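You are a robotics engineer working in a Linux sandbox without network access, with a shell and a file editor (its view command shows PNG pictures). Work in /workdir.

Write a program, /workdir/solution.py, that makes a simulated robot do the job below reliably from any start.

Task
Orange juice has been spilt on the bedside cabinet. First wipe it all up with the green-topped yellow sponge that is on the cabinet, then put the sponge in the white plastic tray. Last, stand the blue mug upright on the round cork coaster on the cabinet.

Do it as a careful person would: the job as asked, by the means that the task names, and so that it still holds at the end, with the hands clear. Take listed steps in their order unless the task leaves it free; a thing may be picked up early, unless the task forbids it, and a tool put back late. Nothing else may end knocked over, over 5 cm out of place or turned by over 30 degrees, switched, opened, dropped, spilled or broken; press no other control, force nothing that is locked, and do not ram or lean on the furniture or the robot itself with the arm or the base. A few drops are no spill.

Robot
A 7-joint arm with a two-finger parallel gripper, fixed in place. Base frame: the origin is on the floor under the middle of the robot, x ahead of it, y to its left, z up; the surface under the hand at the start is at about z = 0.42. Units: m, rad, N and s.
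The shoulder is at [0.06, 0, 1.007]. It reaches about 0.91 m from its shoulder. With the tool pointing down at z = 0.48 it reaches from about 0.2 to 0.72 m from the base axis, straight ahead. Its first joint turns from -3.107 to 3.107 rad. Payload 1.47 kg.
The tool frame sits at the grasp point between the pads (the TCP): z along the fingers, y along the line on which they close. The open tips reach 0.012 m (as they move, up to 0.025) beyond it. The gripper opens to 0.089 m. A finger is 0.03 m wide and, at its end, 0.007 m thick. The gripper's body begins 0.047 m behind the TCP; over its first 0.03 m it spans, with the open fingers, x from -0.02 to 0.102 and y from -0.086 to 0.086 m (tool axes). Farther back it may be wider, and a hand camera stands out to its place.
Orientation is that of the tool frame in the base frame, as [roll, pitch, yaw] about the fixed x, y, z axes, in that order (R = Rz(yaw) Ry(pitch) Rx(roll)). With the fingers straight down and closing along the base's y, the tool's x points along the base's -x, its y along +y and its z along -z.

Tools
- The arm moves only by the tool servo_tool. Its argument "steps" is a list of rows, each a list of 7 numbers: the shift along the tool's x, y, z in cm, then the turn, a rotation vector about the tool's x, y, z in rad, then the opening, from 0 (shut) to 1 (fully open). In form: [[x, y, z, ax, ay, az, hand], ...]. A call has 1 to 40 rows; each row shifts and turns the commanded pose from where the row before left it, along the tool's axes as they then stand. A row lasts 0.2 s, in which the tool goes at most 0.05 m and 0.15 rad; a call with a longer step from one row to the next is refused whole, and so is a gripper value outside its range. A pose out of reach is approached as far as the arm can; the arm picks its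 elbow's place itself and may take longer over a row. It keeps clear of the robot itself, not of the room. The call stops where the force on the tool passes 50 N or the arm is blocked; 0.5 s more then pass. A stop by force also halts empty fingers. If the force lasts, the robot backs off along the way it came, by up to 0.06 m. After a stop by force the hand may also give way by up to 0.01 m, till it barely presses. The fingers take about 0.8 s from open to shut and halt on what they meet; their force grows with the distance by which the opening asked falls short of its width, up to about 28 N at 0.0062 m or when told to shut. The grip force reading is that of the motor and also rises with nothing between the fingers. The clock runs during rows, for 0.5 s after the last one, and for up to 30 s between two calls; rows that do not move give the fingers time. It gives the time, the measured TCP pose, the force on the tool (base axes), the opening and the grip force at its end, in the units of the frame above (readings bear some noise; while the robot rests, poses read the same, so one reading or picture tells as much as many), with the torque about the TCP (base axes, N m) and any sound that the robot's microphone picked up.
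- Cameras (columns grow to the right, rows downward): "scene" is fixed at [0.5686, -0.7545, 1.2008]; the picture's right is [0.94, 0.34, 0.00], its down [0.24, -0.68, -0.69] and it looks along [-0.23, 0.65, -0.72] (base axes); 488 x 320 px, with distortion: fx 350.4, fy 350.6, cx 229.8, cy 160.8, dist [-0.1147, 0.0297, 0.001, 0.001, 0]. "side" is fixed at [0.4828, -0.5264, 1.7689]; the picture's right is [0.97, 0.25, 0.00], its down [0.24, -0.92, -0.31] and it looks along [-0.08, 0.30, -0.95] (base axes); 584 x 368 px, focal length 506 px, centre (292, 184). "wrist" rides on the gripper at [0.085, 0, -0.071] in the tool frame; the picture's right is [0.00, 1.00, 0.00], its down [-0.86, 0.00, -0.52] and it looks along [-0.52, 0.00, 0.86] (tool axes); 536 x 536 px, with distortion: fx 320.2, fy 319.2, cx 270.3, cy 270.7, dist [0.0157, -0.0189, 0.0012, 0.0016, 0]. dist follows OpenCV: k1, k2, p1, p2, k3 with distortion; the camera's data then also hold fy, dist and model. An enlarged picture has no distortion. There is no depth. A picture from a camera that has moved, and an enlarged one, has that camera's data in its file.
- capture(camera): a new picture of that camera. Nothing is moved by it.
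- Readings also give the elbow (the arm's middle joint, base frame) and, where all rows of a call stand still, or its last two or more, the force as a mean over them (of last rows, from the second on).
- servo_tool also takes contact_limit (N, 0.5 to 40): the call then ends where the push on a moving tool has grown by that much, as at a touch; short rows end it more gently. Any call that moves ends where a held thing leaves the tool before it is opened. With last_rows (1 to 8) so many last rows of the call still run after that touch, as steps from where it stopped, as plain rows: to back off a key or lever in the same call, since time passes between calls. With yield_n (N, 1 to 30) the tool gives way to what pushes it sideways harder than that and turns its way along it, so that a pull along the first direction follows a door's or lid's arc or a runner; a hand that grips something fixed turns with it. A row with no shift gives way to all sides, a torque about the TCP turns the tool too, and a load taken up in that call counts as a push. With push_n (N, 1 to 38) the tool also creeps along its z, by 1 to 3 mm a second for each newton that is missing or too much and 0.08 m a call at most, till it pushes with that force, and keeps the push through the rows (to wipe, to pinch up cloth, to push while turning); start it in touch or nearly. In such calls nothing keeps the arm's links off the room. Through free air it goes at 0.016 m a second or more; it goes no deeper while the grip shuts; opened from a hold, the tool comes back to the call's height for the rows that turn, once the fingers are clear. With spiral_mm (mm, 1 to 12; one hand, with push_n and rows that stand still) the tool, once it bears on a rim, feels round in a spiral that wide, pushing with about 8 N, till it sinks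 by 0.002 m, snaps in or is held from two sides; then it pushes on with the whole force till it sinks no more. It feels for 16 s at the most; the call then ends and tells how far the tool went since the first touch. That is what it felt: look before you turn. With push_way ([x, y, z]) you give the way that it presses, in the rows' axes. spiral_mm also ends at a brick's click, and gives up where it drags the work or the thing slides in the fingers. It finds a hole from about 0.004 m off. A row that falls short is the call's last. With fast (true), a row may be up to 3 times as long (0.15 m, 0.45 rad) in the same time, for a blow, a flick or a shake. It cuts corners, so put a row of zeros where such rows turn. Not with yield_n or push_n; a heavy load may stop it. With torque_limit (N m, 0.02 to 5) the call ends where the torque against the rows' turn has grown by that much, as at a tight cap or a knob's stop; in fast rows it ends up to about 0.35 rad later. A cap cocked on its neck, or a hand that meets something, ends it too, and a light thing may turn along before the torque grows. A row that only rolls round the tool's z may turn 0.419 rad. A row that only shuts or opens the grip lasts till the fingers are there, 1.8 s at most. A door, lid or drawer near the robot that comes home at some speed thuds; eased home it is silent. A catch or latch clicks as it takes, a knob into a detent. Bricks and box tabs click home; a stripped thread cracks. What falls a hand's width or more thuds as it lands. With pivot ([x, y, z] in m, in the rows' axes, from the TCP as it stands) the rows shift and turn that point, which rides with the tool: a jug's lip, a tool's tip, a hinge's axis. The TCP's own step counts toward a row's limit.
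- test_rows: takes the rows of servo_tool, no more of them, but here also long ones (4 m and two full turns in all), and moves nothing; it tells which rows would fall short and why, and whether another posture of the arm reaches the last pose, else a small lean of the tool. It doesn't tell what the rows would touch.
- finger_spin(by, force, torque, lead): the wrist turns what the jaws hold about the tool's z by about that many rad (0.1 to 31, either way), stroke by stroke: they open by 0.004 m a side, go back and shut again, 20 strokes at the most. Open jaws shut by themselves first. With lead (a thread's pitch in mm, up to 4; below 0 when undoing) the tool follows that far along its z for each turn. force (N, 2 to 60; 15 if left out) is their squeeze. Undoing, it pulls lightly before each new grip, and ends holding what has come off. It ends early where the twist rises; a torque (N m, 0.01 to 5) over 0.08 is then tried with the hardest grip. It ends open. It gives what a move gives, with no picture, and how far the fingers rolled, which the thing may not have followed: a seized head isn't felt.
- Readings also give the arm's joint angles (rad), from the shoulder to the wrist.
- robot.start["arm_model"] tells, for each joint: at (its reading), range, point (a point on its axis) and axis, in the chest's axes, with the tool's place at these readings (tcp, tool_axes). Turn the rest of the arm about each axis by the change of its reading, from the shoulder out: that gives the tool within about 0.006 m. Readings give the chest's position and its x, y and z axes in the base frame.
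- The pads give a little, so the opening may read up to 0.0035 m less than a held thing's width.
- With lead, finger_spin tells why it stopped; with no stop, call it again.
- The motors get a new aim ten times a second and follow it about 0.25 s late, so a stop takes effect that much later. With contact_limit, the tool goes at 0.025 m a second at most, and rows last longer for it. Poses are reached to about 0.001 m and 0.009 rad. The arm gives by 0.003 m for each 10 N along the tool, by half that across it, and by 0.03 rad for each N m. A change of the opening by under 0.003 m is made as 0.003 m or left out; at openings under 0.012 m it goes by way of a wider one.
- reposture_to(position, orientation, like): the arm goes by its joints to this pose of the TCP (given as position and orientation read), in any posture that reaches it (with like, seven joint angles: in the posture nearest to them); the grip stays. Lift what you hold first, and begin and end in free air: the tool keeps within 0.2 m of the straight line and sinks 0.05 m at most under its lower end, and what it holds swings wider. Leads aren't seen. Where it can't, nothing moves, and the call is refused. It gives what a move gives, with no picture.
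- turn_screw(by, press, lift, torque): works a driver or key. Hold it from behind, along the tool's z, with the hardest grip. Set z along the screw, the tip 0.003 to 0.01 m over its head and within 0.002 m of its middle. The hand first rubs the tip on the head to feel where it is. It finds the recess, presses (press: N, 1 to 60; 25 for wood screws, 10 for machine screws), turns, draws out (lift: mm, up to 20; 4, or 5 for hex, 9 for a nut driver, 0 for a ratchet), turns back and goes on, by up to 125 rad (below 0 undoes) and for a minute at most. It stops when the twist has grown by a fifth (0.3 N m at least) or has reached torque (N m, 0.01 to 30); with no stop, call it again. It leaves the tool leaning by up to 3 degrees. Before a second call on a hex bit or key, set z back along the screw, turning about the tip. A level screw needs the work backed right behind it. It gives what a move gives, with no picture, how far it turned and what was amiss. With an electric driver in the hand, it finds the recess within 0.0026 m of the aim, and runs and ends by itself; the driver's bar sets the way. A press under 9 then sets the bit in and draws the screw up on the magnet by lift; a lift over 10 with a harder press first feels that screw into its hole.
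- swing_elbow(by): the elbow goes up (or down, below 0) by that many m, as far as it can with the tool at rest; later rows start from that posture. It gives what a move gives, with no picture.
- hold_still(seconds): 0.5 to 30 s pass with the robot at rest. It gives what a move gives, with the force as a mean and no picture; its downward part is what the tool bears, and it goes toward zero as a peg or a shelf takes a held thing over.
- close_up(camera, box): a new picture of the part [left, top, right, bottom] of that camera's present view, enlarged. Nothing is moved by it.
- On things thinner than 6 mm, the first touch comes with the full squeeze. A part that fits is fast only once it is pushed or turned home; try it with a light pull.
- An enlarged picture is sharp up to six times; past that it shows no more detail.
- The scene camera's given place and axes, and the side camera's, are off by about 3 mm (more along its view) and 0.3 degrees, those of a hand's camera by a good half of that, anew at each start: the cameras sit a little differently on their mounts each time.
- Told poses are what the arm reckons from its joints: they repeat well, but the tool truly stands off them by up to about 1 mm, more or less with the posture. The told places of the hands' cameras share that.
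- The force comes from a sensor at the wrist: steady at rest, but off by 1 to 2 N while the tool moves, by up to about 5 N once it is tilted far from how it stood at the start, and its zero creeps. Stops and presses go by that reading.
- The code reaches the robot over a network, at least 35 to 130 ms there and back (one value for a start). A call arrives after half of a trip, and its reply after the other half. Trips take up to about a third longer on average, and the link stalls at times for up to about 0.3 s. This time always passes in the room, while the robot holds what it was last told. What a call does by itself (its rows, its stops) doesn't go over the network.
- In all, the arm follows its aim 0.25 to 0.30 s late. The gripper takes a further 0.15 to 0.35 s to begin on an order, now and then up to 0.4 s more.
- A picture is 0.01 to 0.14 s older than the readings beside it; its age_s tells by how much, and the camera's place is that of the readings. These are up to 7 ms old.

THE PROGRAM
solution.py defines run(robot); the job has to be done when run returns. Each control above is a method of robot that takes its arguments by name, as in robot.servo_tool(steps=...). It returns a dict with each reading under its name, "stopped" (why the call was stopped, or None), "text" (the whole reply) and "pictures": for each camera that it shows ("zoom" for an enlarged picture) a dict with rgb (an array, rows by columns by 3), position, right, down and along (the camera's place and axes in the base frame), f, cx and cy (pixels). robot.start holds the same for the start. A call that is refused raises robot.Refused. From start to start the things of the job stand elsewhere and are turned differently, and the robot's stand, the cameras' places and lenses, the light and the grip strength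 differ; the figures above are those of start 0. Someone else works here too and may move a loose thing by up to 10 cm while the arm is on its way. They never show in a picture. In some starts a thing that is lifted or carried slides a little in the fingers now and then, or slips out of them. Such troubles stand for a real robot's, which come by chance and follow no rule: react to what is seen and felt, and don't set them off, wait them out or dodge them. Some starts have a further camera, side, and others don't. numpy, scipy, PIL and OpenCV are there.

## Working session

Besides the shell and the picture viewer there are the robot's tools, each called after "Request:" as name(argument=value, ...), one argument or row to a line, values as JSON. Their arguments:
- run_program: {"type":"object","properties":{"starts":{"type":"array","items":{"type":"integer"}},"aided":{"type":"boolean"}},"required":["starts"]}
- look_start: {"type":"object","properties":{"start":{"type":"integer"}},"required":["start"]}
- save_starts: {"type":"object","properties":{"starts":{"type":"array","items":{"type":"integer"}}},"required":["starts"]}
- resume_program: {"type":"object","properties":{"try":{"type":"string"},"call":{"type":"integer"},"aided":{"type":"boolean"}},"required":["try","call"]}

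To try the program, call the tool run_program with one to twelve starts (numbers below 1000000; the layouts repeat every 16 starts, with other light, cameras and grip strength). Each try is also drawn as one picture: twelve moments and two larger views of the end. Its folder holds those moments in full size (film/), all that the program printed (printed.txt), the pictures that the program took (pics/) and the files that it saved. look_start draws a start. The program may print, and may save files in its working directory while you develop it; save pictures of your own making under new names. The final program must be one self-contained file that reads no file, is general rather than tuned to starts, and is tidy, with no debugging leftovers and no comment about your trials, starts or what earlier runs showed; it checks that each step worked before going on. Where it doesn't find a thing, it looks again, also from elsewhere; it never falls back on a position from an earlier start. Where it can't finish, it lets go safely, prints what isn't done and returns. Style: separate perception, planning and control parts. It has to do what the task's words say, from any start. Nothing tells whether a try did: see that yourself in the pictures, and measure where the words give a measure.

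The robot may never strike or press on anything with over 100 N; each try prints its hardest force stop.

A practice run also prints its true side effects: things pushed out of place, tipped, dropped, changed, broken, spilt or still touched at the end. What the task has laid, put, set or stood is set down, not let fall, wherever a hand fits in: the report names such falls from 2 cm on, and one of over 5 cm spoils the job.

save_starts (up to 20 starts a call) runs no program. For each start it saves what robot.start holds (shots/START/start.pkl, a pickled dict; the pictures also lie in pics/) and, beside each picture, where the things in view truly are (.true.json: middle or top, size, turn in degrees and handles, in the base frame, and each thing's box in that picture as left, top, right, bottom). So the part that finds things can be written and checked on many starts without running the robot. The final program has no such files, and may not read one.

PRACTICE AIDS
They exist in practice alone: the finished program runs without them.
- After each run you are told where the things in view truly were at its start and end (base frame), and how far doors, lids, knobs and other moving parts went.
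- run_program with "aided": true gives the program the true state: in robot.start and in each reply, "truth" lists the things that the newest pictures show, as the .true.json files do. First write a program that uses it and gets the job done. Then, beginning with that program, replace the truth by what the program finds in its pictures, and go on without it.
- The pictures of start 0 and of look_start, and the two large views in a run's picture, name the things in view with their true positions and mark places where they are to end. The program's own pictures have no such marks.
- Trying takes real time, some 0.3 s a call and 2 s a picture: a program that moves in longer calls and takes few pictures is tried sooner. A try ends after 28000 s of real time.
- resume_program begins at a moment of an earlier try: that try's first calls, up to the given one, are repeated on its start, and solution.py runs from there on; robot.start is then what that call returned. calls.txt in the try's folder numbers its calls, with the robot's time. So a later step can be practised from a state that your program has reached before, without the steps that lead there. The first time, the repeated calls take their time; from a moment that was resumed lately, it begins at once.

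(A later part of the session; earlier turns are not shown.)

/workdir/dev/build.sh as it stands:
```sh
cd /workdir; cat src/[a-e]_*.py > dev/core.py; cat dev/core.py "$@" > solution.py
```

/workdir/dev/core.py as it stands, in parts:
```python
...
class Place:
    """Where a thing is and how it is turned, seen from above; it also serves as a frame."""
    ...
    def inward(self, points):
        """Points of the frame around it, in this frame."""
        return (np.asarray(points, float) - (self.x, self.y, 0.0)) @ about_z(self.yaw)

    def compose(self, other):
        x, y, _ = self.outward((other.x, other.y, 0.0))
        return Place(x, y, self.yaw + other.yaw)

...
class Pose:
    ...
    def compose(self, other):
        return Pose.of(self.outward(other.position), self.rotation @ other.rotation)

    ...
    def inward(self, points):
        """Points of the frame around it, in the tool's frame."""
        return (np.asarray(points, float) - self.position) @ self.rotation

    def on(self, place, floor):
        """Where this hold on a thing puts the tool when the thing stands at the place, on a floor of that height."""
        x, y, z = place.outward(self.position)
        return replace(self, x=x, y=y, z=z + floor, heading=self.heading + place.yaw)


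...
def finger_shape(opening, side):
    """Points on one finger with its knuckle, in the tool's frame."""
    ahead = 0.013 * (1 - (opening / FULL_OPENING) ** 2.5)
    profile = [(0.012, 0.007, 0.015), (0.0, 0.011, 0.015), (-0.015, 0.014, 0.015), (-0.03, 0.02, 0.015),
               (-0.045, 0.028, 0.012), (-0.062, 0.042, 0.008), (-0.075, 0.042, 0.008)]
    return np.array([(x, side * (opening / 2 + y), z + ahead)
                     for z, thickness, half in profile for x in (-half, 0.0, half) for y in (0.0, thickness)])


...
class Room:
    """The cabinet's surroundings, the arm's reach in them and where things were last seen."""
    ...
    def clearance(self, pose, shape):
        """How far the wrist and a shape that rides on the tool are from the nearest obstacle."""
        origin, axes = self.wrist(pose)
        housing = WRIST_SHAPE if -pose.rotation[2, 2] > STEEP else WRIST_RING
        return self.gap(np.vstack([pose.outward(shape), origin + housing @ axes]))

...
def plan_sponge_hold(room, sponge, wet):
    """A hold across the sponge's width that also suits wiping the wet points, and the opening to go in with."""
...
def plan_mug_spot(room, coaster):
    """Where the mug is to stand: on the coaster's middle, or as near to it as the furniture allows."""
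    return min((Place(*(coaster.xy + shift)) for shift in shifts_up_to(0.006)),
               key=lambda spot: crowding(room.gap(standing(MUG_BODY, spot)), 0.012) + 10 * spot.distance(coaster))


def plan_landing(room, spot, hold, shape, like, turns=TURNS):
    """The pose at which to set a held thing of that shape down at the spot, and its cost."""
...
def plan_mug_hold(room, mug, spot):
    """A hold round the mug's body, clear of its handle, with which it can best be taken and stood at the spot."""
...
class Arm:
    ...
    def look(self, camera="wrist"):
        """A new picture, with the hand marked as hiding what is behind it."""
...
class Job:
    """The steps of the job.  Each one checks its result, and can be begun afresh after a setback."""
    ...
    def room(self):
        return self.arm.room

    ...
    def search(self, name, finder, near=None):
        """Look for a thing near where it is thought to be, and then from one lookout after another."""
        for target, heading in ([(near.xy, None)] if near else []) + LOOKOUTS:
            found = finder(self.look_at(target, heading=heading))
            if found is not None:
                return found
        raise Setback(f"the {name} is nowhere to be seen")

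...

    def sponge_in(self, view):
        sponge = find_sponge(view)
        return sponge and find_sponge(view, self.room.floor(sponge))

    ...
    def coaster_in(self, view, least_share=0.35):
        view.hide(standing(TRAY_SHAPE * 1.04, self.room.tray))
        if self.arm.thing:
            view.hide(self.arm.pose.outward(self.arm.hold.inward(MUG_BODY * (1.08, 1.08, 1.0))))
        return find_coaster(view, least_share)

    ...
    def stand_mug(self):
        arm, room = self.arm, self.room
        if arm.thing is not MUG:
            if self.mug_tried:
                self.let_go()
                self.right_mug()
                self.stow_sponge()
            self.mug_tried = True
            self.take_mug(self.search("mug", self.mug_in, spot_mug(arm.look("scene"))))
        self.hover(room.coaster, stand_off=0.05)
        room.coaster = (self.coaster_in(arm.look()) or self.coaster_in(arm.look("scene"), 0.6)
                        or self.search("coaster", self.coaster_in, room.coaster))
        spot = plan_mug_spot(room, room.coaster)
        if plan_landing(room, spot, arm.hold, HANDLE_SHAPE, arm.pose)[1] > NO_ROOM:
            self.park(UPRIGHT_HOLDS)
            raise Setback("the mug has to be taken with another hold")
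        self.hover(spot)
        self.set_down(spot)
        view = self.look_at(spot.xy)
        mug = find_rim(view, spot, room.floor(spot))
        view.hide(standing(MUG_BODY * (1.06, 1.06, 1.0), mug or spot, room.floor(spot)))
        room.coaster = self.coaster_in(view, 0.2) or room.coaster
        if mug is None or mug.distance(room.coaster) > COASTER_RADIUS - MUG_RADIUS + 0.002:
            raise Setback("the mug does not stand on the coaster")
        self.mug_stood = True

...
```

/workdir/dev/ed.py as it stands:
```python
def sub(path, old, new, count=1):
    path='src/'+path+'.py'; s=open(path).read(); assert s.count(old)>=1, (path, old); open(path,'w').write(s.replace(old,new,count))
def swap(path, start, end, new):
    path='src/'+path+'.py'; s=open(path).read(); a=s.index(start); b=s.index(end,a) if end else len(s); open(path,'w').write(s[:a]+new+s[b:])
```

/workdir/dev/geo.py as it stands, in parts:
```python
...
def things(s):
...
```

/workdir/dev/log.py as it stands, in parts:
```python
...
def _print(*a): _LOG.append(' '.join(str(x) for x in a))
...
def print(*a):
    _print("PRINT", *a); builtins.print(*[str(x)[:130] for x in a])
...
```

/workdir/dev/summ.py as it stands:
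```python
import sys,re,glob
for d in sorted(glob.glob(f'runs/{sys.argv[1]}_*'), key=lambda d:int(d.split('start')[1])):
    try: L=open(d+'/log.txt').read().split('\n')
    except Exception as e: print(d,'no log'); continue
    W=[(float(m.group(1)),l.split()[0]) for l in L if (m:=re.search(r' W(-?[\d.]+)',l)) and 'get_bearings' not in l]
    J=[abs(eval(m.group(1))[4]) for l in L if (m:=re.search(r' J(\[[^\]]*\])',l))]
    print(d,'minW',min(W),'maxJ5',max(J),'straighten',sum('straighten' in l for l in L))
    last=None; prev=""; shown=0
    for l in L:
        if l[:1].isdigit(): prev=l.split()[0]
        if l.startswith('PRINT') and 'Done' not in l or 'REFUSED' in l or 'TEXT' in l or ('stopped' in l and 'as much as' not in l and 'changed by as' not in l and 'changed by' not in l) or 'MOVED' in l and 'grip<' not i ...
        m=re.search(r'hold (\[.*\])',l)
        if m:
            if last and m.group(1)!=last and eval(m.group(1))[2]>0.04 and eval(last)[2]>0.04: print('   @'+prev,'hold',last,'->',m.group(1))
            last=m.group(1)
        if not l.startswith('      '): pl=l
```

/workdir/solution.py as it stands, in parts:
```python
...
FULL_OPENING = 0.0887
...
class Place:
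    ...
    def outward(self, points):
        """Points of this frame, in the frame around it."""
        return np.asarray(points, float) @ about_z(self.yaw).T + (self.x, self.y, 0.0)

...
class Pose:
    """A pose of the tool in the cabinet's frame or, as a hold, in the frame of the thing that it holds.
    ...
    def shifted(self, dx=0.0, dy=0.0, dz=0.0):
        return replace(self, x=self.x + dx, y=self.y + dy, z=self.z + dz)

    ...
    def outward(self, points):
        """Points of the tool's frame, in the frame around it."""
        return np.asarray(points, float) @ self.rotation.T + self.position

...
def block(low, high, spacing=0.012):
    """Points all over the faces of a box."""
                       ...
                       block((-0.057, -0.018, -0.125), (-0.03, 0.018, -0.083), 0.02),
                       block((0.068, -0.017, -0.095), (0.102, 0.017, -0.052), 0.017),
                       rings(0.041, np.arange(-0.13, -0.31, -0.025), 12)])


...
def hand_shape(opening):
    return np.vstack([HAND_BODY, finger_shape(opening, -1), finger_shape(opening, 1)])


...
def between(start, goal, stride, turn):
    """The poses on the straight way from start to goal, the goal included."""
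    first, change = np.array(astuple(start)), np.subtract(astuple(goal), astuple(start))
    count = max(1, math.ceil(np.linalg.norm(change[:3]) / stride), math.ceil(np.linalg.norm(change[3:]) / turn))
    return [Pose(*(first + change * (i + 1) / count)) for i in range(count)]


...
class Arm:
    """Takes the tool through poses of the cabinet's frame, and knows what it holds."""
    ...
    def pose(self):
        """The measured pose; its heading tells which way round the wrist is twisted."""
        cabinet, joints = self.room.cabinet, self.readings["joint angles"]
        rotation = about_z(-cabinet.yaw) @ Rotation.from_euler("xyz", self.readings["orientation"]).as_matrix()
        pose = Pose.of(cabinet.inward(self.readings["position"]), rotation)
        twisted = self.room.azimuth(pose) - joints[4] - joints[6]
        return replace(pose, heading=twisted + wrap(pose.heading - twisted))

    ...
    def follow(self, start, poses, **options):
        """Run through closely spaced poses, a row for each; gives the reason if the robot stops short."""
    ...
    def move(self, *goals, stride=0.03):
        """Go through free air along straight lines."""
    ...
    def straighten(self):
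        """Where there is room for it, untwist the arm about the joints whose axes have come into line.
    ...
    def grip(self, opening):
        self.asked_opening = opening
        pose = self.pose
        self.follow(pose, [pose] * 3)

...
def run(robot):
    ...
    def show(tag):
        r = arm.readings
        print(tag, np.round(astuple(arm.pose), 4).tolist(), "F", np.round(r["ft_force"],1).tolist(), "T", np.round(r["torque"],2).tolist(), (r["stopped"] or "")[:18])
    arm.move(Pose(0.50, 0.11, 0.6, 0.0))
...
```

Request:
resume_program(
  try="026_start13",
  call=23,
  aided=true,
)

```text
start 13: the program crashed; ended at 87 s after 20 calls; force stops 0; side effects: sponge was laid on the spill, not wiped over it; picture: runs/028_start13/film.png
truly, at the start (base frame, m): sponge middle [0.536, 0.103, 0.436]; white plastic tray middle [0.45, -0.09, 0.45], turned -90.0 degrees; mug middle [0.323, -0.398, 0.467], turned 102.0 degrees; coaster top [0.586, 0.226, 0.426], turned 180.0 degrees; fan switch middle [0.637, -0.102, 0.553], turned to -7.0 degrees (shut -7.0, open 7.0); reading light switch middle [0.637, -0.077, 0.553], turned to -7.0 degrees (shut -7.0, open 7.0); bed light switch middle [0.637, -0.051, 0.553], turned to 7.0 degrees (shut -7.0, open 7.0); sofa light switch middle [0.637, -0.026, 0.553], turned to 7.0 degrees (shut -7.0, open 7.0); room light switch middle [0.637, 0.0, 0.553], turned to 7.0 degrees (shut -7.0, open 7.0); telephone line plug middle [0.636, -0.134, 0.523], turned -90.0 degrees; checked cloth middle [0.456, -0.096, 0.429], its own corners [[0.368, 0.008, 0.427], [0.359, -0.011, 0.429], [0.411, 0.008, 0.426], [0.403, 0.014, 0.432]], 26% lying open; telephone handset middle [0.538, -0.313, 0.466],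 turned -88.0 degrees; telephone line cord middle [0.605, -0.217, 0.435]; coiled handset cord middle [0.414, -0.297, 0.43]; seven key middle [0.489, -0.362, 0.451], slid to -0.0 (shut 0.0, open 0.002); four key middle [0.504, -0.362, 0.453], slid to -0.0 (shut 0.0, open 0.002)
truly, at the end (base frame, m): sponge middle [0.536, 0.103, 0.436]; white plastic tray middle [0.45, -0.09, 0.45], turned -90.0 degrees; mug middle [0.323, -0.398, 0.467], turned 102.0 degrees; coaster top [0.586, 0.226, 0.426], turned 180.0 degrees; room light switch middle [0.637, 0.0, 0.553], turned to 7.0 degrees (shut -7.0, open 7.0); sofa light switch middle [0.637, -0.026, 0.553], turned to 7.0 degrees (shut -7.0, open 7.0); bed light switch middle [0.637, -0.051, 0.553], turned to 7.0 degrees (shut -7.0, open 7.0); coaster middle [0.586, 0.226, 0.423], turned 180.0 degrees; reading light switch middle [0.637, -0.077, 0.553], turned to -7.0 degrees (shut -7.0, open 7.0); checked cloth middle [0.456, -0.096, 0.429], its own corners [[0.368, 0.008, 0.427], [0.359, -0.011, 0.429], [0.411, 0.008, 0.426], [0.403, 0.014, 0.432]], 26% lying open; fan switch middle [0.637, -0.102, 0.553], turned to -7.0 degrees (shut -7.0, open 7.0); telephone line cord middle [0.605, -0.217, 0.435]; coiled handset cord middle [0.414, -0.297, 0.43]; telephone handset middle [0.538, -0.313, 0.466], turned -88.0 degrees
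truly, parts that move: fan switch turns from -7 (shut) to 7 (open) degrees: -7 at the start, -7 to -7 on the way, -7 at the end; reading light switch turns from -7 (shut) to 7 (open) degrees: -7 at the start, -7 to -7 on the way, -7 at the end; bed light switch turns from -7 (shut) to 7 (open) degrees: 7 at the start, 7 to 7 on the way, 7 at the end; sofa light switch turns from -7 (shut) to 7 (open) degrees: 7 at the start, 7 to 7 on the way, 7 at the end; room light switch turns from -7 (shut) to 7 (open) degrees: 7 at the start, 7 to 7 on the way, 7 at the end; seven key slides from 0 (shut) to 2 (open) mm: -0 at the start, -0 to -0 on the way, -0 at the end; four key slides from 0 (shut) to 2 (open) mm: -0 at the start, -0 to -0 on the way, -0 at the end
h0.0 l0.0 model front 0.6393 [0.5374, 0.1102, 0.5996, -0.0, 0.002, 0.0016] F [-0.7, 0.2, 0.4] T [-0.04, -0.09, -0.01] stopped in row 12:
h0.5 l0.0 model front 0.6426 [0.5451, 0.1102, 0.6, 0.499, 0.002, -0.0036] F [-1.0, 0.1, 0.2] T [-0.01, -0.12, 0.02] stopped in row 15:
h-0.5 l0.0 model front 0.6423 [0.5448, 0.1104, 0.6001, -0.501, 0.003, 0.0016] F [0.1, 0.0, 0.1] T [0.0, 0.04, 0.01] stopped in row 15:
h0.9 l0.0 model front 0.6456 [0.5692, 0.1095, 0.5988, 0.903, 0.002, -0.0016] F [-2.0, 0.1, 0.6] T [0.0, -0.19, 0.15] stopped in row 17:
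h0.0 l0.3 model front 0.6494 [0.5674, 0.1099, 0.6003, 0.0, 0.302, -0.0066] F [0.8, 0.9, -0.3] T [-0.15, 0.13, -0.05] stopped in row 19:
h0.0 l-0.3 model front 0.6451 [0.5166, 0.1101, 0.5998, -0.002, -0.297, 0.0026] F [-1.7, -0.3, 1.0] T [0.05, -0.25, 0.0] stopped in row 16:
Traceback (most recent call last):
  File "solution.py", line 1470, in run
    arm.move(replace(arm.pose, x=0.48), replace(p, x=0.48), p)
    ~~~~~~~~^^^^^^^^^^^^^^^^^^^^^^^^^^^^^^^^^^^^^^^^^^^^^^^^^^
  File "solution.py", line 1028, in move
    raise Setback(f"the arm {stop}")
<run_path>.Setback: the arm stopped in row 5: the arm was blocked (hand on something outside); the commanded pose is now the measured one
```

```bash
cd /workdir && python3 - <<'EOF'
import sys; sys.path.insert(0,'dev')
from ed import *
sub('a_head','''                       block((0.068, -0.017, -0.095), (0.102, 0.017, -0.052), 0.017),
''','''                       block((0.068, -0.017, -0.095), (0.102, 0.017, -0.052), 0.017),
                       block((0.09, -0.014, -0.101), (0.113, 0.014, -0.08), 0.03),
''')
EOF
sh dev/build.sh && cat >> solution.py <<'EOF'

def run(robot):
    arm = Arm(robot)
    def front(p): return p.outward(hand_shape(arm.opening))[:, 0].max()
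    def show(tag):
        r = arm.readings
        print(tag, np.round(astuple(arm.pose), 3).tolist(), "F", np.round(r["ft_force"],1).tolist(), "T", np.round(r["torque"],2).tolist(), "J5", round(r["joint angles"][4],2), (r["stopped"] or "")[:38])
    arm.move(Pose(0.50, 0.11, 0.6, 0.0), Pose(0.42, 0.11, 0.6, 0.0))
    for h, l, op in ((0.0, -0.15, 1), (1.2, 0.0, 1), (1.57, 0.0, 1), (1.57, 0.0, 0.47), (2.0, 0.0, 1), (2.4, 0.0, 1), (2.9, 0.0, 1), (2.9, -0.2, 1), (2.9, -0.4, 1), (2.9, 0.15, 1), (2.0, -0.3, 1)):
        if abs(arm.asked_opening - op * FULL_OPENING) > 0.001: arm.grip(op * FULL_OPENING)
        p = Pose(0.0, 0.11, 0.56, h, l)
        p = p.shifted(dx=0.65 - front(p) - 0.02)
        arm.move(replace(arm.pose, x=0.46), replace(p, x=0.46)); arm.straighten(); arm.move(p)
        start = arm.pose
        arm.follow(start, between(start, p.shifted(dx=0.035), 0.0015, 0.03), contact_limit=3.0)
        show(f"h{h} l{l} o{op} model front {front(arm.pose):.4f}")
        arm.move(arm.pose.shifted(dx=-0.03))
EOF
```

```text
(no output)
```

Request:
resume_program(
  try="026_start13",
  call=23,
  aided=true,
)

```text
start 13: the program crashed; ended at 125 s after 41 calls; force stops 1, the hardest at 50 N; side effects: sponge was laid on the spill, not wiped over it; picture: runs/029_start13/film.png
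truly, at the start (base frame, m): sponge middle [0.536, 0.103, 0.436]; white plastic tray middle [0.45, -0.09, 0.45], turned -90.0 degrees; mug middle [0.323, -0.398, 0.467], turned 102.0 degrees; coaster top [0.586, 0.226, 0.426], turned 180.0 degrees; fan switch middle [0.637, -0.102, 0.553], turned to -7.0 degrees (shut -7.0, open 7.0); reading light switch middle [0.637, -0.077, 0.553], turned to -7.0 degrees (shut -7.0, open 7.0); bed light switch middle [0.637, -0.051, 0.553], turned to 7.0 degrees (shut -7.0, open 7.0); sofa light switch middle [0.637, -0.026, 0.553], turned to 7.0 degrees (shut -7.0, open 7.0); room light switch middle [0.637, 0.0, 0.553], turned to 7.0 degrees (shut -7.0, open 7.0); telephone line plug middle [0.636, -0.134, 0.523], turned -90.0 degrees; checked cloth middle [0.456, -0.096, 0.429], its own corners [[0.368, 0.008, 0.427], [0.359, -0.011, 0.429], [0.411, 0.008, 0.426], [0.403, 0.014, 0.432]], 26% lying open; telephone handset middle [0.538, -0.313, 0.466], turned -88.0 degrees; telephone line cord middle [0.605, -0.217, 0.435]; coiled handset cord middle [0.414, -0.297, 0.43]; seven key middle [0.489, -0.362, 0.451], slid to -0.0 (shut 0.0, open 0.002); four key middle [0.504, -0.362, 0.453], slid to -0.0 (shut 0.0, open 0.002)
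truly, at the end (base frame, m): sponge middle [0.536, 0.103, 0.436]; white plastic tray middle [0.45, -0.09, 0.45], turned -90.0 degrees; mug middle [0.323, -0.398, 0.467], turned 102.0 degrees; coaster top [0.586, 0.226, 0.426], turned 180.0 degrees; room light switch middle [0.637, 0.0, 0.553], turned to 7.0 degrees (shut -7.0, open 7.0); sofa light switch middle [0.637, -0.026, 0.553], turned to 7.0 degrees (shut -7.0, open 7.0); coaster middle [0.586, 0.226, 0.423], turned 180.0 degrees; bed light switch middle [0.637, -0.051, 0.553], turned to 7.0 degrees (shut -7.0, open 7.0); checked cloth middle [0.456, -0.096, 0.429], its own corners [[0.368, 0.008, 0.427], [0.359, -0.011, 0.429], [0.411, 0.008, 0.426], [0.403, 0.014, 0.432]], 26% lying open; reading light switch middle [0.637, -0.077, 0.553], turned to -7.0 degrees (shut -7.0, open 7.0); fan switch middle [0.637, -0.102, 0.553], turned to -7.0 degrees (shut -7.0, open 7.0); telephone line cord middle [0.605, -0.217, 0.435]; coiled handset cord middle [0.414, -0.297, 0.43]; telephone handset middle [0.538, -0.313, 0.466], turned -88.0 degrees
truly, parts that move: fan switch turns from -7 (shut) to 7 (open) degrees: -7 at the start, -7 to -7 on the way, -7 at the end; reading light switch turns from -7 (shut) to 7 (open) degrees: -7 at the start, -7 to -7 on the way, -7 at the end; bed light switch turns from -7 (shut) to 7 (open) degrees: 7 at the start, 7 to 7 on the way, 7 at the end; sofa light switch turns from -7 (shut) to 7 (open) degrees: 7 at the start, 7 to 7 on the way, 7 at the end; room light switch turns from -7 (shut) to 7 (open) degrees: 7 at the start, 7 to 7 on the way, 7 at the end; seven key slides from 0 (shut) to 2 (open) mm: -0 at the start, -0 to -0 on the way, -0 at the end; four key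 slides from 0 (shut) to 2 (open) mm: -0 at the start, -0 to -0 on the way, -0 at the end
h0.0 l-0.15 o1 model front 0.6524 [0.526, 0.11, 0.561, 0.0, -0.148, -0.002] F [-1.3, 0.0, 0.6] T [0.0, -0.17, 0.0] J5 0.15 stopped in row 18: the force on the to
h1.2 l0.0 o1 model front 0.6464 [0.563, 0.11, 0.559, 1.203, 0.006, -0.002] F [-1.0, 0.0, 0.7] T [-0.02, -0.1, -0.04] J5 -0.36 stopped in row 14: the force on the to
h1.57 l0.0 o1 model front 0.6455 [0.559, 0.11, 0.561, 1.576, 0.003, 0.0] F [-0.4, 0.4, 0.1] T [-0.06, -0.05, 0.01] J5 -0.52 stopped in row 13: the force on the to
h1.57 l0.0 o0.47 model front 0.6378 [0.575, 0.11, 0.561, 1.571, -0.0, -0.002] F [-1.2, 0.0, 0.8] T [-0.02, -0.09, -0.02] J5 -0.52 stopped in row 8: the force on the too
h2.0 l0.0 o1 model front 0.6463 [0.564, 0.11, 0.56, 2.0, 0.002, 0.002] F [-0.4, 0.6, 0.5] T [-0.08, -0.05, 0.0] J5 -0.68 stopped in row 14: the force on the to
h2.4 l0.0 o1 model front 0.6472 [0.583, 0.111, 0.56, 2.405, -0.0, 0.002] F [-0.8, -0.2, 0.3] T [0.02, -0.07, 0.03] J5 -0.78 stopped in row 14: the force on the to
h2.9 l0.0 o1 model front 0.6478 [0.589, 0.11, 0.56, 2.897, -0.005, -0.006] F [-0.9, 0.1, 0.2] T [-0.01, -0.1, 0.02] J5 -0.88 stopped in row 15: the force on the to
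h2.9 l-0.2 o1 model front 0.6474 [0.605, 0.11, 0.56, 2.897, -0.202, -0.001] F [0.1, 0.8, -0.3] T [-0.13, 0.03, -0.03] J5 -1.07 stopped in row 15: the force on the to
h2.9 l-0.4 o1 model front 0.6458 [0.615, 0.11, 0.56, 2.895, -0.4, -0.004] F [0.5, 1.1, -0.5] T [-0.12, 0.14, -0.04] J5 -1.11 stopped in row 14: the force on the to
Traceback (most recent call last):
  File "solution.py", line 1472, in run
    arm.move(replace(arm.pose, x=0.46), replace(p, x=0.46)); arm.straighten(); arm.move(p)
                                                                               ~~~~~~~~^^^
  File "solution.py", line 1029, in move
    raise Setback(f"the arm {stop}")
<run_path>.Setback: the arm stopped in row 3: the force on the tool passed its limit at 50 N (the readings are from after the stop); the commanded pose is now the measured one
```

```bash
cd /workdir && cp dev/core.py /tmp/core_before.py && python3 - <<'EOF'
import sys; sys.path.insert(0,'dev')
from ed import *
sub('a_head','''    ahead = 0.013 * (1 - (opening / FULL_OPENING) ** 2.5)
''','''    ahead, knuckle = 0.013 * (1 - (opening / FULL_OPENING) ** 2.5), 0.061 - 0.17 * opening
''')
sub('a_head','(-0.062, 0.042, 0.008), (-0.075, 0.042, 0.008)]','(-0.062, knuckle, 0.008), (-0.08, knuckle, 0.008)]')
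sub('e_job','''        room.coaster = (self.coaster_in(arm.look()) or self.coaster_in(arm.look("scene"), 0.6)
                        or self.search("coaster", self.coaster_in, room.coaster))
''','''        room.coaster = self.coaster_in(arm.look()) or self.look_for_coaster()
''')
sub('e_job','''    def sponge_in(self, view):
''','''    def look_for_coaster(self):
        """The room's camera tells roughly where the coaster lies, the hand's camera exactly."""
        near = self.coaster_in(self.arm.look("scene"), 0.6) or self.room.coaster
        return self.search("coaster", self.coaster_in, near)

    def sponge_in(self, view):
''')
EOF
sh dev/build.sh; ls shots | tr '\n' ' '; ls shots/0; cat dev/geo.py | head -40; head -c 900 shots/0/pics/*side*.true.json
```

```text
0 1 10 11 12 13 14 15 16 17 18 19 2 20 21 22 23 24 25 26 27 28 29 3 30 31 35 4 47 5 51 6 67 7 8 9 pics
start.pkl
import numpy as np, cv2, json
def load(f):
    f=f.replace('.png','')
    c=json.load(open(f+'.json')); c['rgb']=cv2.imread(f+'.png')[:,:,::-1].copy(); return c
def KD(c):
    return np.array([[c['f'],0,c['cx']],[0,c.get('fy',c['f']),c['cy']],[0,0,1.]]), np.array(c.get('dist',[0]*5),float)
def Rc(c): return np.array([c['right'],c['down'],c['along']],float)
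def proj(c,P):
    P=np.atleast_2d(np.array(P,float)); K,D=KD(c); q=(P-np.array(c['position']))@Rc(c).T
    return cv2.projectPoints(q,np.zeros(3),np.zeros(3),K,D)[0].reshape(-1,2)
def rays(c,uv):
    K,D=KD(c); n=cv2.undistortPoints(np.array(uv,float).reshape(-1,1,2),K,D).reshape(-1,2)
    return np.c_[n,np.ones(len(n))]@Rc(c)
def onplane(c,uv,p0,n):
    r=rays(c,uv); o=np.array(c['position']); n=np.array(n,float); t=((np.array(p0)-o)@n)/(r@n); return o+r*t[:,None]
def tri(*obs):
    A=np.zeros((3,3));b=np.zeros(3)
    for c,uv in obs:
        r=rays(c,[uv])[0]; r/=np.linalg.norm(r); M=np.eye(3)-np.outer(r,r); A+=M; b+=M@np.array(c['position'])
    return np.linalg.solve(A,b)
def ortho(c,o,ex,ey,w,h,res,grid=None):
    i,j=np.meshgrid(np.arange(w),np.arange(h))
    P=np.array(o)+i.reshape(-1,1)*res*np.array(ex)+j.reshape(-1,1)*res*np.array(ey)
    uv=proj(c,P).reshape(h,w,2).astype(np.float32)
    return cv2.remap(c['rgb'],uv[...,0],uv[...,1],cv2.INTER_CUBIC)
import pickle, glob, os
def things(s):
    T={}
    for f in glob.glob(f'shots/{s}/pics/000_*.true.json'):
        for t in json.load(open(f))['things']:
            if 'centre' in t or t['name'] not in T: T[t['name']]=t
    co=T['coaster']; tr=T['white plastic tray']; m=T['mug']; sp=T['sponge']
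    h=np.radians(m['yaw']); c=np.array(sp['corners'])[:,:2]
    e=max([c[1]-c[0],c[2]-c[1]],key=np.linalg.norm)
    return dict(coaster=np.array(co.get('centre',co.get('top'))[:2]),tray=np.array(tr['centre'][:2]),yaw=np.radians(tr['yaw']+90),
      mug=np.array(m['centre'][:2])-0.019*np.array([np.cos(h),np.sin(h)]),handle=h,sponge=np.array(sp['centre'][:2]),syaw=np.arctan2(e[1],e[0]))
def start(s): return pickle.load(open(f'shots/{s}/start.pkl','rb'))
SH=sorted(int(x) for x in os.listdir('shots'))
{"time_s": 0.0, "things": [{"name": "sponge", "centre": [0.53, 0.1, 0.436], "corners": [[0.56, 0.055, 0.423], [0.56, 0.145, 0.423], [0.5, 0.145, 0.423], [0.5, 0.055, 0.449]], "top_z": 0.452, "box": [348, 112, 377, 147]}, {"name": "white plastic tray", "centre": [0.5, -0.09, 0.45], "size": [0.255, 0.303, 0.06], "yaw": -90.0, "tilt": 0, "foot_top_z": [0.42, 0.48], "box": [274, 132, 401, 243]}, {"name": "mug", "centre": [0.398, -0.405, 0.467], "size": [0.116, 0.078, 0.095], "yaw": 13.0, "tilt": 0, "foot_top_z": [0.42, 0.515], "handles": [[0.451, -0.393, 0.475]], "box": [247, 272, 294, 307]}, {"name": "coaster", "top": [0.635, 0.146, 0.426], "size": [0.08, 0.08], "yaw": 97.0}, {"name": "room light switch", "centre": [0.687, 0.0, 0.553], "handles": [[0.683, 0.0, 0.553]], "moves": "turns", "axis": [0.0, -1.0, 0.0], "pivot": [0.687, 0.0, 0.553], "now": 7.0, "shut_open": [-7.0, 7.0], "box": [417
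```

```bash
cd /workdir && cat > dev/t28.py <<'EOF'
import sys, importlib.util, os, glob, json
sys.path.insert(0,'dev')
import numpy as np
def loadm(p,n):
    s=importlib.util.spec_from_file_location(n,p); m=importlib.util.module_from_spec(s); sys.modules[n]=m; s.loader.exec_module(m); return m
src=open('dev/geo.py').read().replace("SH=sorted(int(x) for x in os.listdir('shots'))","")
exec(src)
A=loadm('/tmp/core_before.py','before'); B=loadm('dev/core.py','after')
def plan(M,T):
    tr=M.Place(*T['tray'],T['yaw']); cab=tr.compose(M.Place(-0.001,0.009,0)); room=M.Room(cab)
    def P(xy,yaw=0): p=cab.inward((*xy,0)); return M.Place(p[0],p[1],yaw-cab.yaw)
    room.tray=P(T['tray'],T['yaw']); room.coaster=P(T['coaster']); sp=P(T['sponge'],T['syaw']); mug=P(T['mug'],T['handle'])
    h,o=M.plan_sponge_hold(room,sp,None); ps=h.on(sp,M.TOP_Z); cs=room.clearance(ps,M.hand_shape(o))
    spot=M.plan_mug_spot(room,room.coaster); hm=M.plan_mug_hold(room,mug,spot); pm=hm.on(mug,M.TOP_Z); cm=room.clearance(pm,M.hand_shape(M.FULL_OPENING))
    pl,c=M.plan_landing(room,spot,hm,M.HANDLE_SHAPE,pm); cl=room.clearance(pl,M.hand_shape(M.FULL_OPENING))
    return f"sp {1000*cs:3.0f} h{np.degrees(ps.heading):4.0f} l{h.lean:5.2f} | mug {1000*cm:3.0f} l{hm.lean:5.2f} land {1000*cl:3.0f} c{c:.2f}", room
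for s in sorted(int(x) for x in os.listdir('shots') if x.isdigit())[:16]:
    try: T=things(s)
    except Exception as e: print(s,'skip',repr(e)); continue
    a,_=plan(A,T); b,r=plan(B,T); print(f"{s:2d}",a,'  ->  ',b,np.round(r.coaster.xy,3),flush=True)
EOF
time python3 dev/t28.py
```

```text
 0 sp  46 h  90 l 0.00 | mug  24 l-0.20 land  22 c0.02   ->   sp  46 h  90 l 0.00 | mug  24 l-0.20 land  22 c0.02 [0.136 0.227]
 1 sp  46 h  90 l 0.00 | mug  25 l-0.40 land  13 c0.35   ->   sp  46 h  90 l 0.00 | mug  22 l-0.40 land  13 c0.35 [0.146 0.32 ]
 2 sp  46 h  90 l 0.00 | mug  22 l-0.20 land  28 c0.02   ->   sp  46 h  90 l 0.00 | mug  24 l-0.30 land  31 c0.02 [0.13  0.244]
 3 sp  44 h  90 l 0.00 | mug  25 l 0.50 land  26 c0.01   ->   sp  44 h  90 l 0.00 | mug  26 l 0.50 land  28 c0.01 [0.068 0.317]
 4 sp   5 h 354 l 0.00 | mug  25 l-0.40 land  13 c0.29   ->   sp   5 h 354 l 0.00 | mug  22 l-0.40 land  15 c0.31 [0.146 0.313]
 5 sp  46 h  90 l 0.00 | mug  23 l-0.20 land  25 c0.00   ->   sp  46 h  90 l 0.00 | mug  23 l-0.20 land  26 c0.00 [0.038 0.302]
 6 sp  10 h  11 l 0.00 | mug  22 l-0.20 land  25 c0.00   ->   sp  10 h  11 l 0.00 | mug  24 l-0.30 land  25 c0.01 [0.089 0.323]
 7 sp  46 h  90 l 0.00 | mug  27 l-0.10 land  63 c0.02   ->   sp  46 h  90 l 0.00 | mug  27 l-0.10 land  61 c0.02 [0.042 0.299]
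 8 sp  18 h  20 l 0.15 | mug  25 l 0.00 land  26 c0.00   ->   sp  18 h  20 l 0.15 | mug  25 l 0.00 land  29 c0.00 [0.063 0.317]
 9 sp  46 h  90 l 0.00 | mug  25 l-0.40 land  20 c0.06   ->   sp  46 h  90 l 0.00 | mug  24 l-0.30 land  19 c0.07 [0.146 0.191]
10 sp   5 h 354 l 0.00 | mug  24 l-0.40 land  27 c0.00   ->   sp   5 h 354 l 0.00 | mug  24 l-0.40 land  27 c0.00 [0.06 0.29]
11 sp  46 h  90 l 0.00 | mug  16 l-0.20 land  15 c0.18   ->   sp  46 h  90 l 0.00 | mug  16 l-0.20 land  15 c0.18 [0.144 0.275]
12 sp  70 h  89 l 0.00 | mug  25 l-0.20 land  26 c0.01   ->   sp  70 h  89 l 0.00 | mug  25 l-0.30 land  24 c0.01 [0.131 0.276]
13 sp  12 h   6 l 0.15 | mug  26 l-0.20 land  16 c0.16   ->   sp  12 h   6 l 0.15 | mug  33 l-0.20 land  12 c0.30 [0.137 0.307]
14 sp  46 h  90 l 0.00 | mug  22 l-0.20 land  34 c0.00   ->   sp  46 h  90 l 0.00 | mug  24 l-0.30 land  35 c0.00 [0.033 0.315]
15 sp   1 h 357 l 0.00 | mug  28 l-0.10 land  35 c0.00   ->   sp   1 h 357 l 0.00 | mug  28 l-0.10 land  34 c0.00 [0.026 0.287]
real	0m32.701s
user	0m32.794s
sys	0m0.051s
```

```bash
cd /workdir && cat > dev/blind.py <<'EOF'

# ---- development: the first look at the coaster fails ----
_coaster_in = Job.coaster_in
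_BLIND = [1]
def _ci(self, view, least_share=0.35):
    found = _coaster_in(self, view, least_share)
    _print("PRINT coaster", found and np.round(found.xy, 3).tolist())
    if _BLIND[0]:
        _BLIND[0] = 0
        return None
    return found
Job.coaster_in = _ci
EOF
sh dev/build.sh dev/log.py dev/blind.py
```

```text
(no output)
```

Request:
run_program(
  starts=[13,4,15,17],
  aided=true,
)

```text
start 13: the program ran to its end; ended at 260 s after 134 calls; force stops 0; side effects: none; picture: runs/030_start13/film.png
truly, at the start (base frame, m): sponge middle [0.536, 0.103, 0.436]; white plastic tray middle [0.45, -0.09, 0.45], turned -90.0 degrees; mug middle [0.323, -0.398, 0.467], turned 102.0 degrees; coaster top [0.586, 0.226, 0.426], turned 180.0 degrees; fan switch middle [0.637, -0.102, 0.553], turned to -7.0 degrees (shut -7.0, open 7.0); reading light switch middle [0.637, -0.077, 0.553], turned to -7.0 degrees (shut -7.0, open 7.0); bed light switch middle [0.637, -0.051, 0.553], turned to 7.0 degrees (shut -7.0, open 7.0); sofa light switch middle [0.637, -0.026, 0.553], turned to 7.0 degrees (shut -7.0, open 7.0); room light switch middle [0.637, 0.0, 0.553], turned to 7.0 degrees (shut -7.0, open 7.0); telephone line plug middle [0.636, -0.134, 0.523], turned -90.0 degrees; checked cloth middle [0.456, -0.096, 0.429], its own corners [[0.368, 0.008, 0.427], [0.359, -0.011, 0.429], [0.411, 0.008, 0.426], [0.403, 0.014, 0.432]], 26% lying open; telephone handset middle [0.538, -0.313, 0.466], turned -88.0 degrees; telephone line cord middle [0.605, -0.217, 0.435]; coiled handset cord middle [0.414, -0.297, 0.43]; seven key middle [0.489, -0.362, 0.451], slid to -0.0 (shut 0.0, open 0.002); four key middle [0.504, -0.362,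 0.453], slid to -0.0 (shut 0.0, open 0.002)
truly, at the end (base frame, m): sponge middle [0.449, -0.087, 0.444]; white plastic tray middle [0.45, -0.09, 0.45], turned -90.0 degrees; mug middle [0.595, 0.21, 0.473], turned -63.0 degrees; coaster top [0.586, 0.226, 0.426], turned 180.0 degrees; room light switch middle [0.637, 0.0, 0.553], turned to 7.0 degrees (shut -7.0, open 7.0); coaster middle [0.586, 0.226, 0.423], turned 180.0 degrees; sofa light switch middle [0.637, -0.026, 0.553], turned to 7.0 degrees (shut -7.0, open 7.0); bed light switch middle [0.637, -0.051, 0.553], turned to 7.0 degrees (shut -7.0, open 7.0); reading light switch middle [0.637, -0.077, 0.553], turned to -7.0 degrees (shut -7.0, open 7.0); fan switch middle [0.637, -0.102, 0.553], turned to -7.0 degrees (shut -7.0, open 7.0); telephone line plug middle [0.636, -0.134, 0.523], turned -90.0 degrees; checked cloth middle [0.456, -0.096, 0.429], its own corners [[0.368, 0.008, 0.427], [0.359, -0.011, 0.428], [0.411, 0.008, 0.426], [0.403, 0.014, 0.432]], 26% lying open
truly, parts that move: fan switch turns from -7 (shut) to 7 (open) degrees: -7 at the start, -7 to -7 on the way, -7 at the end; reading light switch turns from -7 (shut) to 7 (open) degrees: -7 at the start, -7 to -7 on the way, -7 at the end; bed light switch turns from -7 (shut) to 7 (open) degrees: 7 at the start, 7 to 7 on the way, 7 at the end; sofa light switch turns from -7 (shut) to 7 (open) degrees: 7 at the start, 7 to 7 on the way, 7 at the end; room light switch turns from -7 (shut) to 7 (open) degrees: 7 at the start, 7 to 7 on the way, 7 at the end; seven key slides from 0 (shut) to 2 (open) mm: -0 at the start, -0 to -0 on the way, -0 at the end; four key slides from 0 (shut) to 2 (open) mm: -0 at the start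, -0 to -0 on the way, -0 at the end; star key slides from 0 (shut) to 2 (open) mm: -0 at the start, -0 to -0 on the way, -0 at the end
Done: the juice is wiped up, the sponge is in the tray and the mug stands on the coaster.

start 4: the program ran to its end; ended at 262 s after 138 calls; force stops 0; side effects: none; picture: runs/030_start4/film.png
truly, at the start (base frame, m): sponge middle [0.398, 0.1, 0.436]; white plastic tray middle [0.4, -0.09, 0.45], turned -90.0 degrees; mug middle [0.27, -0.398, 0.467], turned -90.0 degrees; coaster top [0.545, 0.232, 0.426], turned 129.0 degrees; fan switch middle [0.587, -0.102, 0.553], turned to -7.0 degrees (shut -7.0, open 7.0); telephone line plug middle [0.586, -0.134, 0.523], turned -90.0 degrees; reading light switch middle [0.587, -0.077, 0.553], turned to -7.0 degrees (shut -7.0, open 7.0); bed light switch middle [0.587, -0.051, 0.553], turned to 7.0 degrees (shut -7.0, open 7.0); telephone handset middle [0.488, -0.313, 0.466], turned -88.0 degrees; sofa light switch middle [0.587, -0.026, 0.553], turned to 7.0 degrees (shut -7.0, open 7.0); one key middle [0.47, -0.361, 0.455], slid to -0.0 (shut 0.0, open 0.002); room light switch middle [0.587, 0.0, 0.553], turned to 7.0 degrees (shut -7.0, open 7.0); four key middle [0.454, -0.362, 0.453], slid to -0.0 (shut 0.0, open 0.002); telephone line cord middle [0.555, -0.217, 0.435]; seven key middle [0.439, -0.362, 0.451], slid to -0.0 (shut 0.0, open 0.002); star key middle [0.423, -0.363, 0.45], slid to -0.0 (shut 0.0, open 0.002)
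truly, at the end (base frame, m): sponge middle [0.397, -0.083, 0.444]; white plastic tray middle [0.4, -0.09, 0.45], turned -90.0 degrees; mug middle [0.525, 0.243, 0.473], turned 139.0 degrees; coaster top [0.545, 0.232, 0.426], turned 129.0 degrees; coaster middle [0.545, 0.232, 0.423], turned 129.0 degrees; room light switch middle [0.587, 0.0, 0.553], turned to 7.0 degrees (shut -7.0, open 7.0); sofa light switch middle [0.587, -0.026, 0.553], turned to 7.0 degrees (shut -7.0, open 7.0); bed light switch middle [0.587, -0.051, 0.553], turned to 7.0 degrees (shut -7.0, open 7.0); reading light switch middle [0.587, -0.077, 0.553], turned to -7.0 degrees (shut -7.0, open 7.0); fan switch middle [0.587, -0.102, 0.553], turned to -7.0 degrees (shut -7.0, open 7.0)
truly, parts that move: fan switch turns from -7 (shut) to 7 (open) degrees: -7 at the start, -7 to -7 on the way, -7 at the end; reading light switch turns from -7 (shut) to 7 (open) degrees: -7 at the start, -7 to -7 on the way, -7 at the end; bed light switch turns from -7 (shut) to 7 (open) degrees: 7 at the start, 7 to 7 on the way, 7 at the end; sofa light switch turns from -7 (shut) to 7 (open) degrees: 7 at the start, 7 to 7 on the way, 7 at the end; one key slides from 0 (shut) to 2 (open) mm: -0 at the start, -0 to -0 on the way, -0 at the end; room light switch turns from -7 (shut) to 7 (open) degrees: 7 at the start, 7 to 7 on the way, 7 at the end; four key slides from 0 (shut) to 2 (open) mm: -0 at the start, -0 to -0 on the way, -0 at the end; seven key slides from 0 (shut) to 2 (open) mm: -0 at the start, -0 to -0 on the way, -0 at the end
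Done: the juice is wiped up, the sponge is in the tray and the mug stands on the coaster.

start 15: the program ran to its end; ended at 223 s after 118 calls; force stops 0; side effects: none; picture: runs/030_start15/film.png
truly, at the start (base frame, m): sponge middle [0.467, 0.093, 0.436]; white plastic tray middle [0.45, -0.09, 0.45], turned -90.0 degrees; mug middle [0.346, -0.396, 0.467], turned 17.0 degrees; coaster top [0.475, 0.206, 0.426], turned 166.0 degrees; sofa light switch middle [0.637, -0.026, 0.553], turned to 7.0 degrees (shut -7.0, open 7.0); room light switch middle [0.637, 0.0, 0.553], turned to 7.0 degrees (shut -7.0, open 7.0); bed light switch middle [0.637, -0.051, 0.553], turned to 7.0 degrees (shut -7.0, open 7.0); reading light switch middle [0.637, -0.077, 0.553], turned to -7.0 degrees (shut -7.0, open 7.0); fan switch middle [0.637, -0.102, 0.553], turned to -7.0 degrees (shut -7.0, open 7.0); telephone line plug middle [0.636, -0.134, 0.523], turned -90.0 degrees; checked cloth middle [0.456, -0.096, 0.429], its own corners [[0.368, 0.008, 0.427], [0.359, -0.011, 0.429], [0.411, 0.008, 0.426], [0.403, 0.014, 0.432]], 26% lying open; coaster middle [0.475, 0.206, 0.423], turned 166.0 degrees; telephone line cord middle [0.605, -0.217, 0.435]; telephone handset middle [0.538, -0.313, 0.466], turned -88.0 degrees; coiled handset cord middle [0.414, -0.297, 0.43]; upper bedside drawer middle [0.416, 0.015, 0.285], slid to 0.0 (shut 0.0, open 0.26)
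truly, at the end (base frame, m): sponge middle [0.443, -0.084, 0.444]; white plastic tray middle [0.45, -0.09, 0.45], turned -90.0 degrees; mug middle [0.494, 0.215, 0.473], turned 17.0 degrees; coaster top [0.476, 0.206, 0.426], turned 166.0 degrees; coaster middle [0.476, 0.206, 0.423], turned 166.0 degrees; room light switch middle [0.637, 0.0, 0.553], turned to 7.0 degrees (shut -7.0, open 7.0); sofa light switch middle [0.637, -0.026, 0.553], turned to 7.0 degrees (shut -7.0, open 7.0); bed light switch middle [0.637, -0.051, 0.553], turned to 7.0 degrees (shut -7.0, open 7.0); reading light switch middle [0.637, -0.077, 0.553], turned to -7.0 degrees (shut -7.0, open 7.0); fan switch middle [0.637, -0.102, 0.553], turned to -7.0 degrees (shut -7.0, open 7.0); checked cloth middle [0.456, -0.096, 0.429], its own corners [[0.368, 0.008, 0.427], [0.359, -0.011, 0.428], [0.411, 0.008, 0.426], [0.403, 0.014, 0.432]], 26% lying open
truly, parts that move: sofa light switch turns from -7 (shut) to 7 (open) degrees: 7 at the start, 7 to 7 on the way, 7 at the end; room light switch turns from -7 (shut) to 7 (open) degrees: 7 at the start, 7 to 7 on the way, 7 at the end; bed light switch turns from -7 (shut) to 7 (open) degrees: 7 at the start, 7 to 7 on the way, 7 at the end; reading light switch turns from -7 (shut) to 7 (open) degrees: -7 at the start, -7 to -7 on the way, -7 at the end; fan switch turns from -7 (shut) to 7 (open) degrees: -7 at the start, -7 to -7 on the way, -7 at the end; upper bedside drawer slides from 0 (shut) to 260 (open) mm: 0 at the start, 0 to 0 on the way, 0 at the end; lower bedside drawer slides from 0 (shut) to 260 (open) mm: 0 at the start, 0 to 0 on the way, 0 at the end; hash key slides from 0 (shut) to 2 (open) mm: -0 at the start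, -0 to -0 on the way, -0 at the end
Done: the juice is wiped up, the sponge is in the tray and the mug stands on the coaster.

start 17: the program ran to its end; ended at 244 s after 125 calls; force stops 0; side effects: none; picture: runs/030_start17/film.png
truly, at the start (base frame, m): sponge middle [0.53, 0.1, 0.436]; white plastic tray middle [0.5, -0.09, 0.45], turned -90.0 degrees; mug middle [0.37, -0.398, 0.467], turned -90.0 degrees; coaster top [0.645, 0.239, 0.426], turned 8.0 degrees; fan switch middle [0.687, -0.102, 0.553], turned to -7.0 degrees (shut -7.0, open 7.0); reading light switch middle [0.687, -0.076, 0.553], turned to -7.0 degrees (shut -7.0, open 7.0); bed light switch middle [0.687, -0.051, 0.553], turned to 7.0 degrees (shut -7.0, open 7.0); telephone line plug middle [0.686, -0.134, 0.523], turned -90.0 degrees; checked cloth middle [0.506, -0.096, 0.429], its own corners [[0.418, 0.008, 0.427], [0.409, -0.011, 0.429], [0.461, 0.008, 0.426], [0.453, 0.014, 0.432]], 26% lying open; sofa light switch middle [0.687, -0.025, 0.553], turned to 7.0 degrees (shut -7.0, open 7.0); coiled handset cord middle [0.464, -0.297, 0.43]; telephone handset middle [0.588, -0.313, 0.466], turned -88.0 degrees; room light switch middle [0.687, 0.0, 0.553], turned to 7.0 degrees (shut -7.0, open 7.0); star key middle [0.523, -0.363, 0.45], slid to -0.0 (shut 0.0, open 0.002); seven key middle [0.539, -0.362, 0.451], slid to -0.0 (shut 0.0, open 0.002); four key middle [0.554, -0.362, 0.453], slid to -0.0 (shut 0.0, open 0.002)
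truly, at the end (base frame, m): sponge middle [0.495, -0.083, 0.444]; white plastic tray middle [0.5, -0.09, 0.45], turned -90.0 degrees; mug middle [0.621, 0.239, 0.473], turned 175.0 degrees; coaster top [0.645, 0.239, 0.426], turned 8.0 degrees; room light switch middle [0.687, 0.0, 0.553], turned to 7.0 degrees (shut -7.0, open 7.0); sofa light switch middle [0.687, -0.025, 0.553], turned to 7.0 degrees (shut -7.0, open 7.0); bed light switch middle [0.687, -0.051, 0.553], turned to 7.0 degrees (shut -7.0, open 7.0); reading light switch middle [0.687, -0.076, 0.553], turned to -7.0 degrees (shut -7.0, open 7.0); fan switch middle [0.687, -0.102, 0.553], turned to -7.0 degrees (shut -7.0, open 7.0); coaster middle [0.645, 0.239, 0.423], turned 8.0 degrees; checked cloth middle [0.506, -0.096, 0.429], its own corners [[0.417, 0.009, 0.427], [0.408, -0.011, 0.428], [0.461, 0.008, 0.426], [0.453, 0.014, 0.432]], 26% lying open
truly, parts that move: fan switch turns from -7 (shut) to 7 (open) degrees: -7 at the start, -7 to -7 on the way, -7 at the end; reading light switch turns from -7 (shut) to 7 (open) degrees: -7 at the start, -7 to -7 on the way, -7 at the end; bed light switch turns from -7 (shut) to 7 (open) degrees: 7 at the start, 7 to 7 on the way, 7 at the end; sofa light switch turns from -7 (shut) to 7 (open) degrees: 7 at the start, 7 to 7 on the way, 7 at the end; room light switch turns from -7 (shut) to 7 (open) degrees: 7 at the start, 7 to 7 on the way, 7 at the end; star key slides from 0 (shut) to 2 (open) mm: -0 at the start, -0 to -0 on the way, -0 at the end; seven key slides from 0 (shut) to 2 (open) mm: -0 at the start, -0 to -0 on the way, -0 at the end; four key slides from 0 (shut) to 2 (open) mm: -0 at the start, -0 to -0 on the way, -0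 at the end
Done: the juice is wiped up, the sponge is in the tray and the mug stands on the coaster.
```

```bash
cd /workdir && python3 dev/summ.py 030; grep -H "feel.*stopped" runs/030_*/log.txt | grep -v "set_down\|wipe_up" | cut -c1-200
```

```text
runs/030_start4 minW (0.008, '41') maxJ5 0.9 straighten 16
   @99 PRINT coaster [0.143, 0.31]
   @100 PRINT coaster [0.141, 0.307]
   @112 PRINT coaster [0.149, 0.314]
   @138 PRINT coaster [0.143, 0.309]
runs/030_start13 minW (0.045, '83') maxJ5 0.9 straighten 12
   @98 PRINT coaster [0.135, 0.308]
   @99 PRINT coaster [0.133, 0.292]
   @110 PRINT coaster [0.14, 0.307]
   @134 PRINT coaster [0.135, 0.308]
runs/030_start15 minW (0.006, '41') maxJ5 0.6 straighten 5
   @97 PRINT coaster [0.031, 0.289]
   @98 PRINT coaster None
   @101 PRINT coaster [0.033, 0.291]
   @118 PRINT coaster [0.032, 0.29]
runs/030_start17 minW (0.058, '36') maxJ5 1.1 straighten 12
   @95 PRINT coaster [0.15, 0.318]
   @96 PRINT coaster None
   @104 PRINT coaster [0.153, 0.323]
   @125 PRINT coaster None
```

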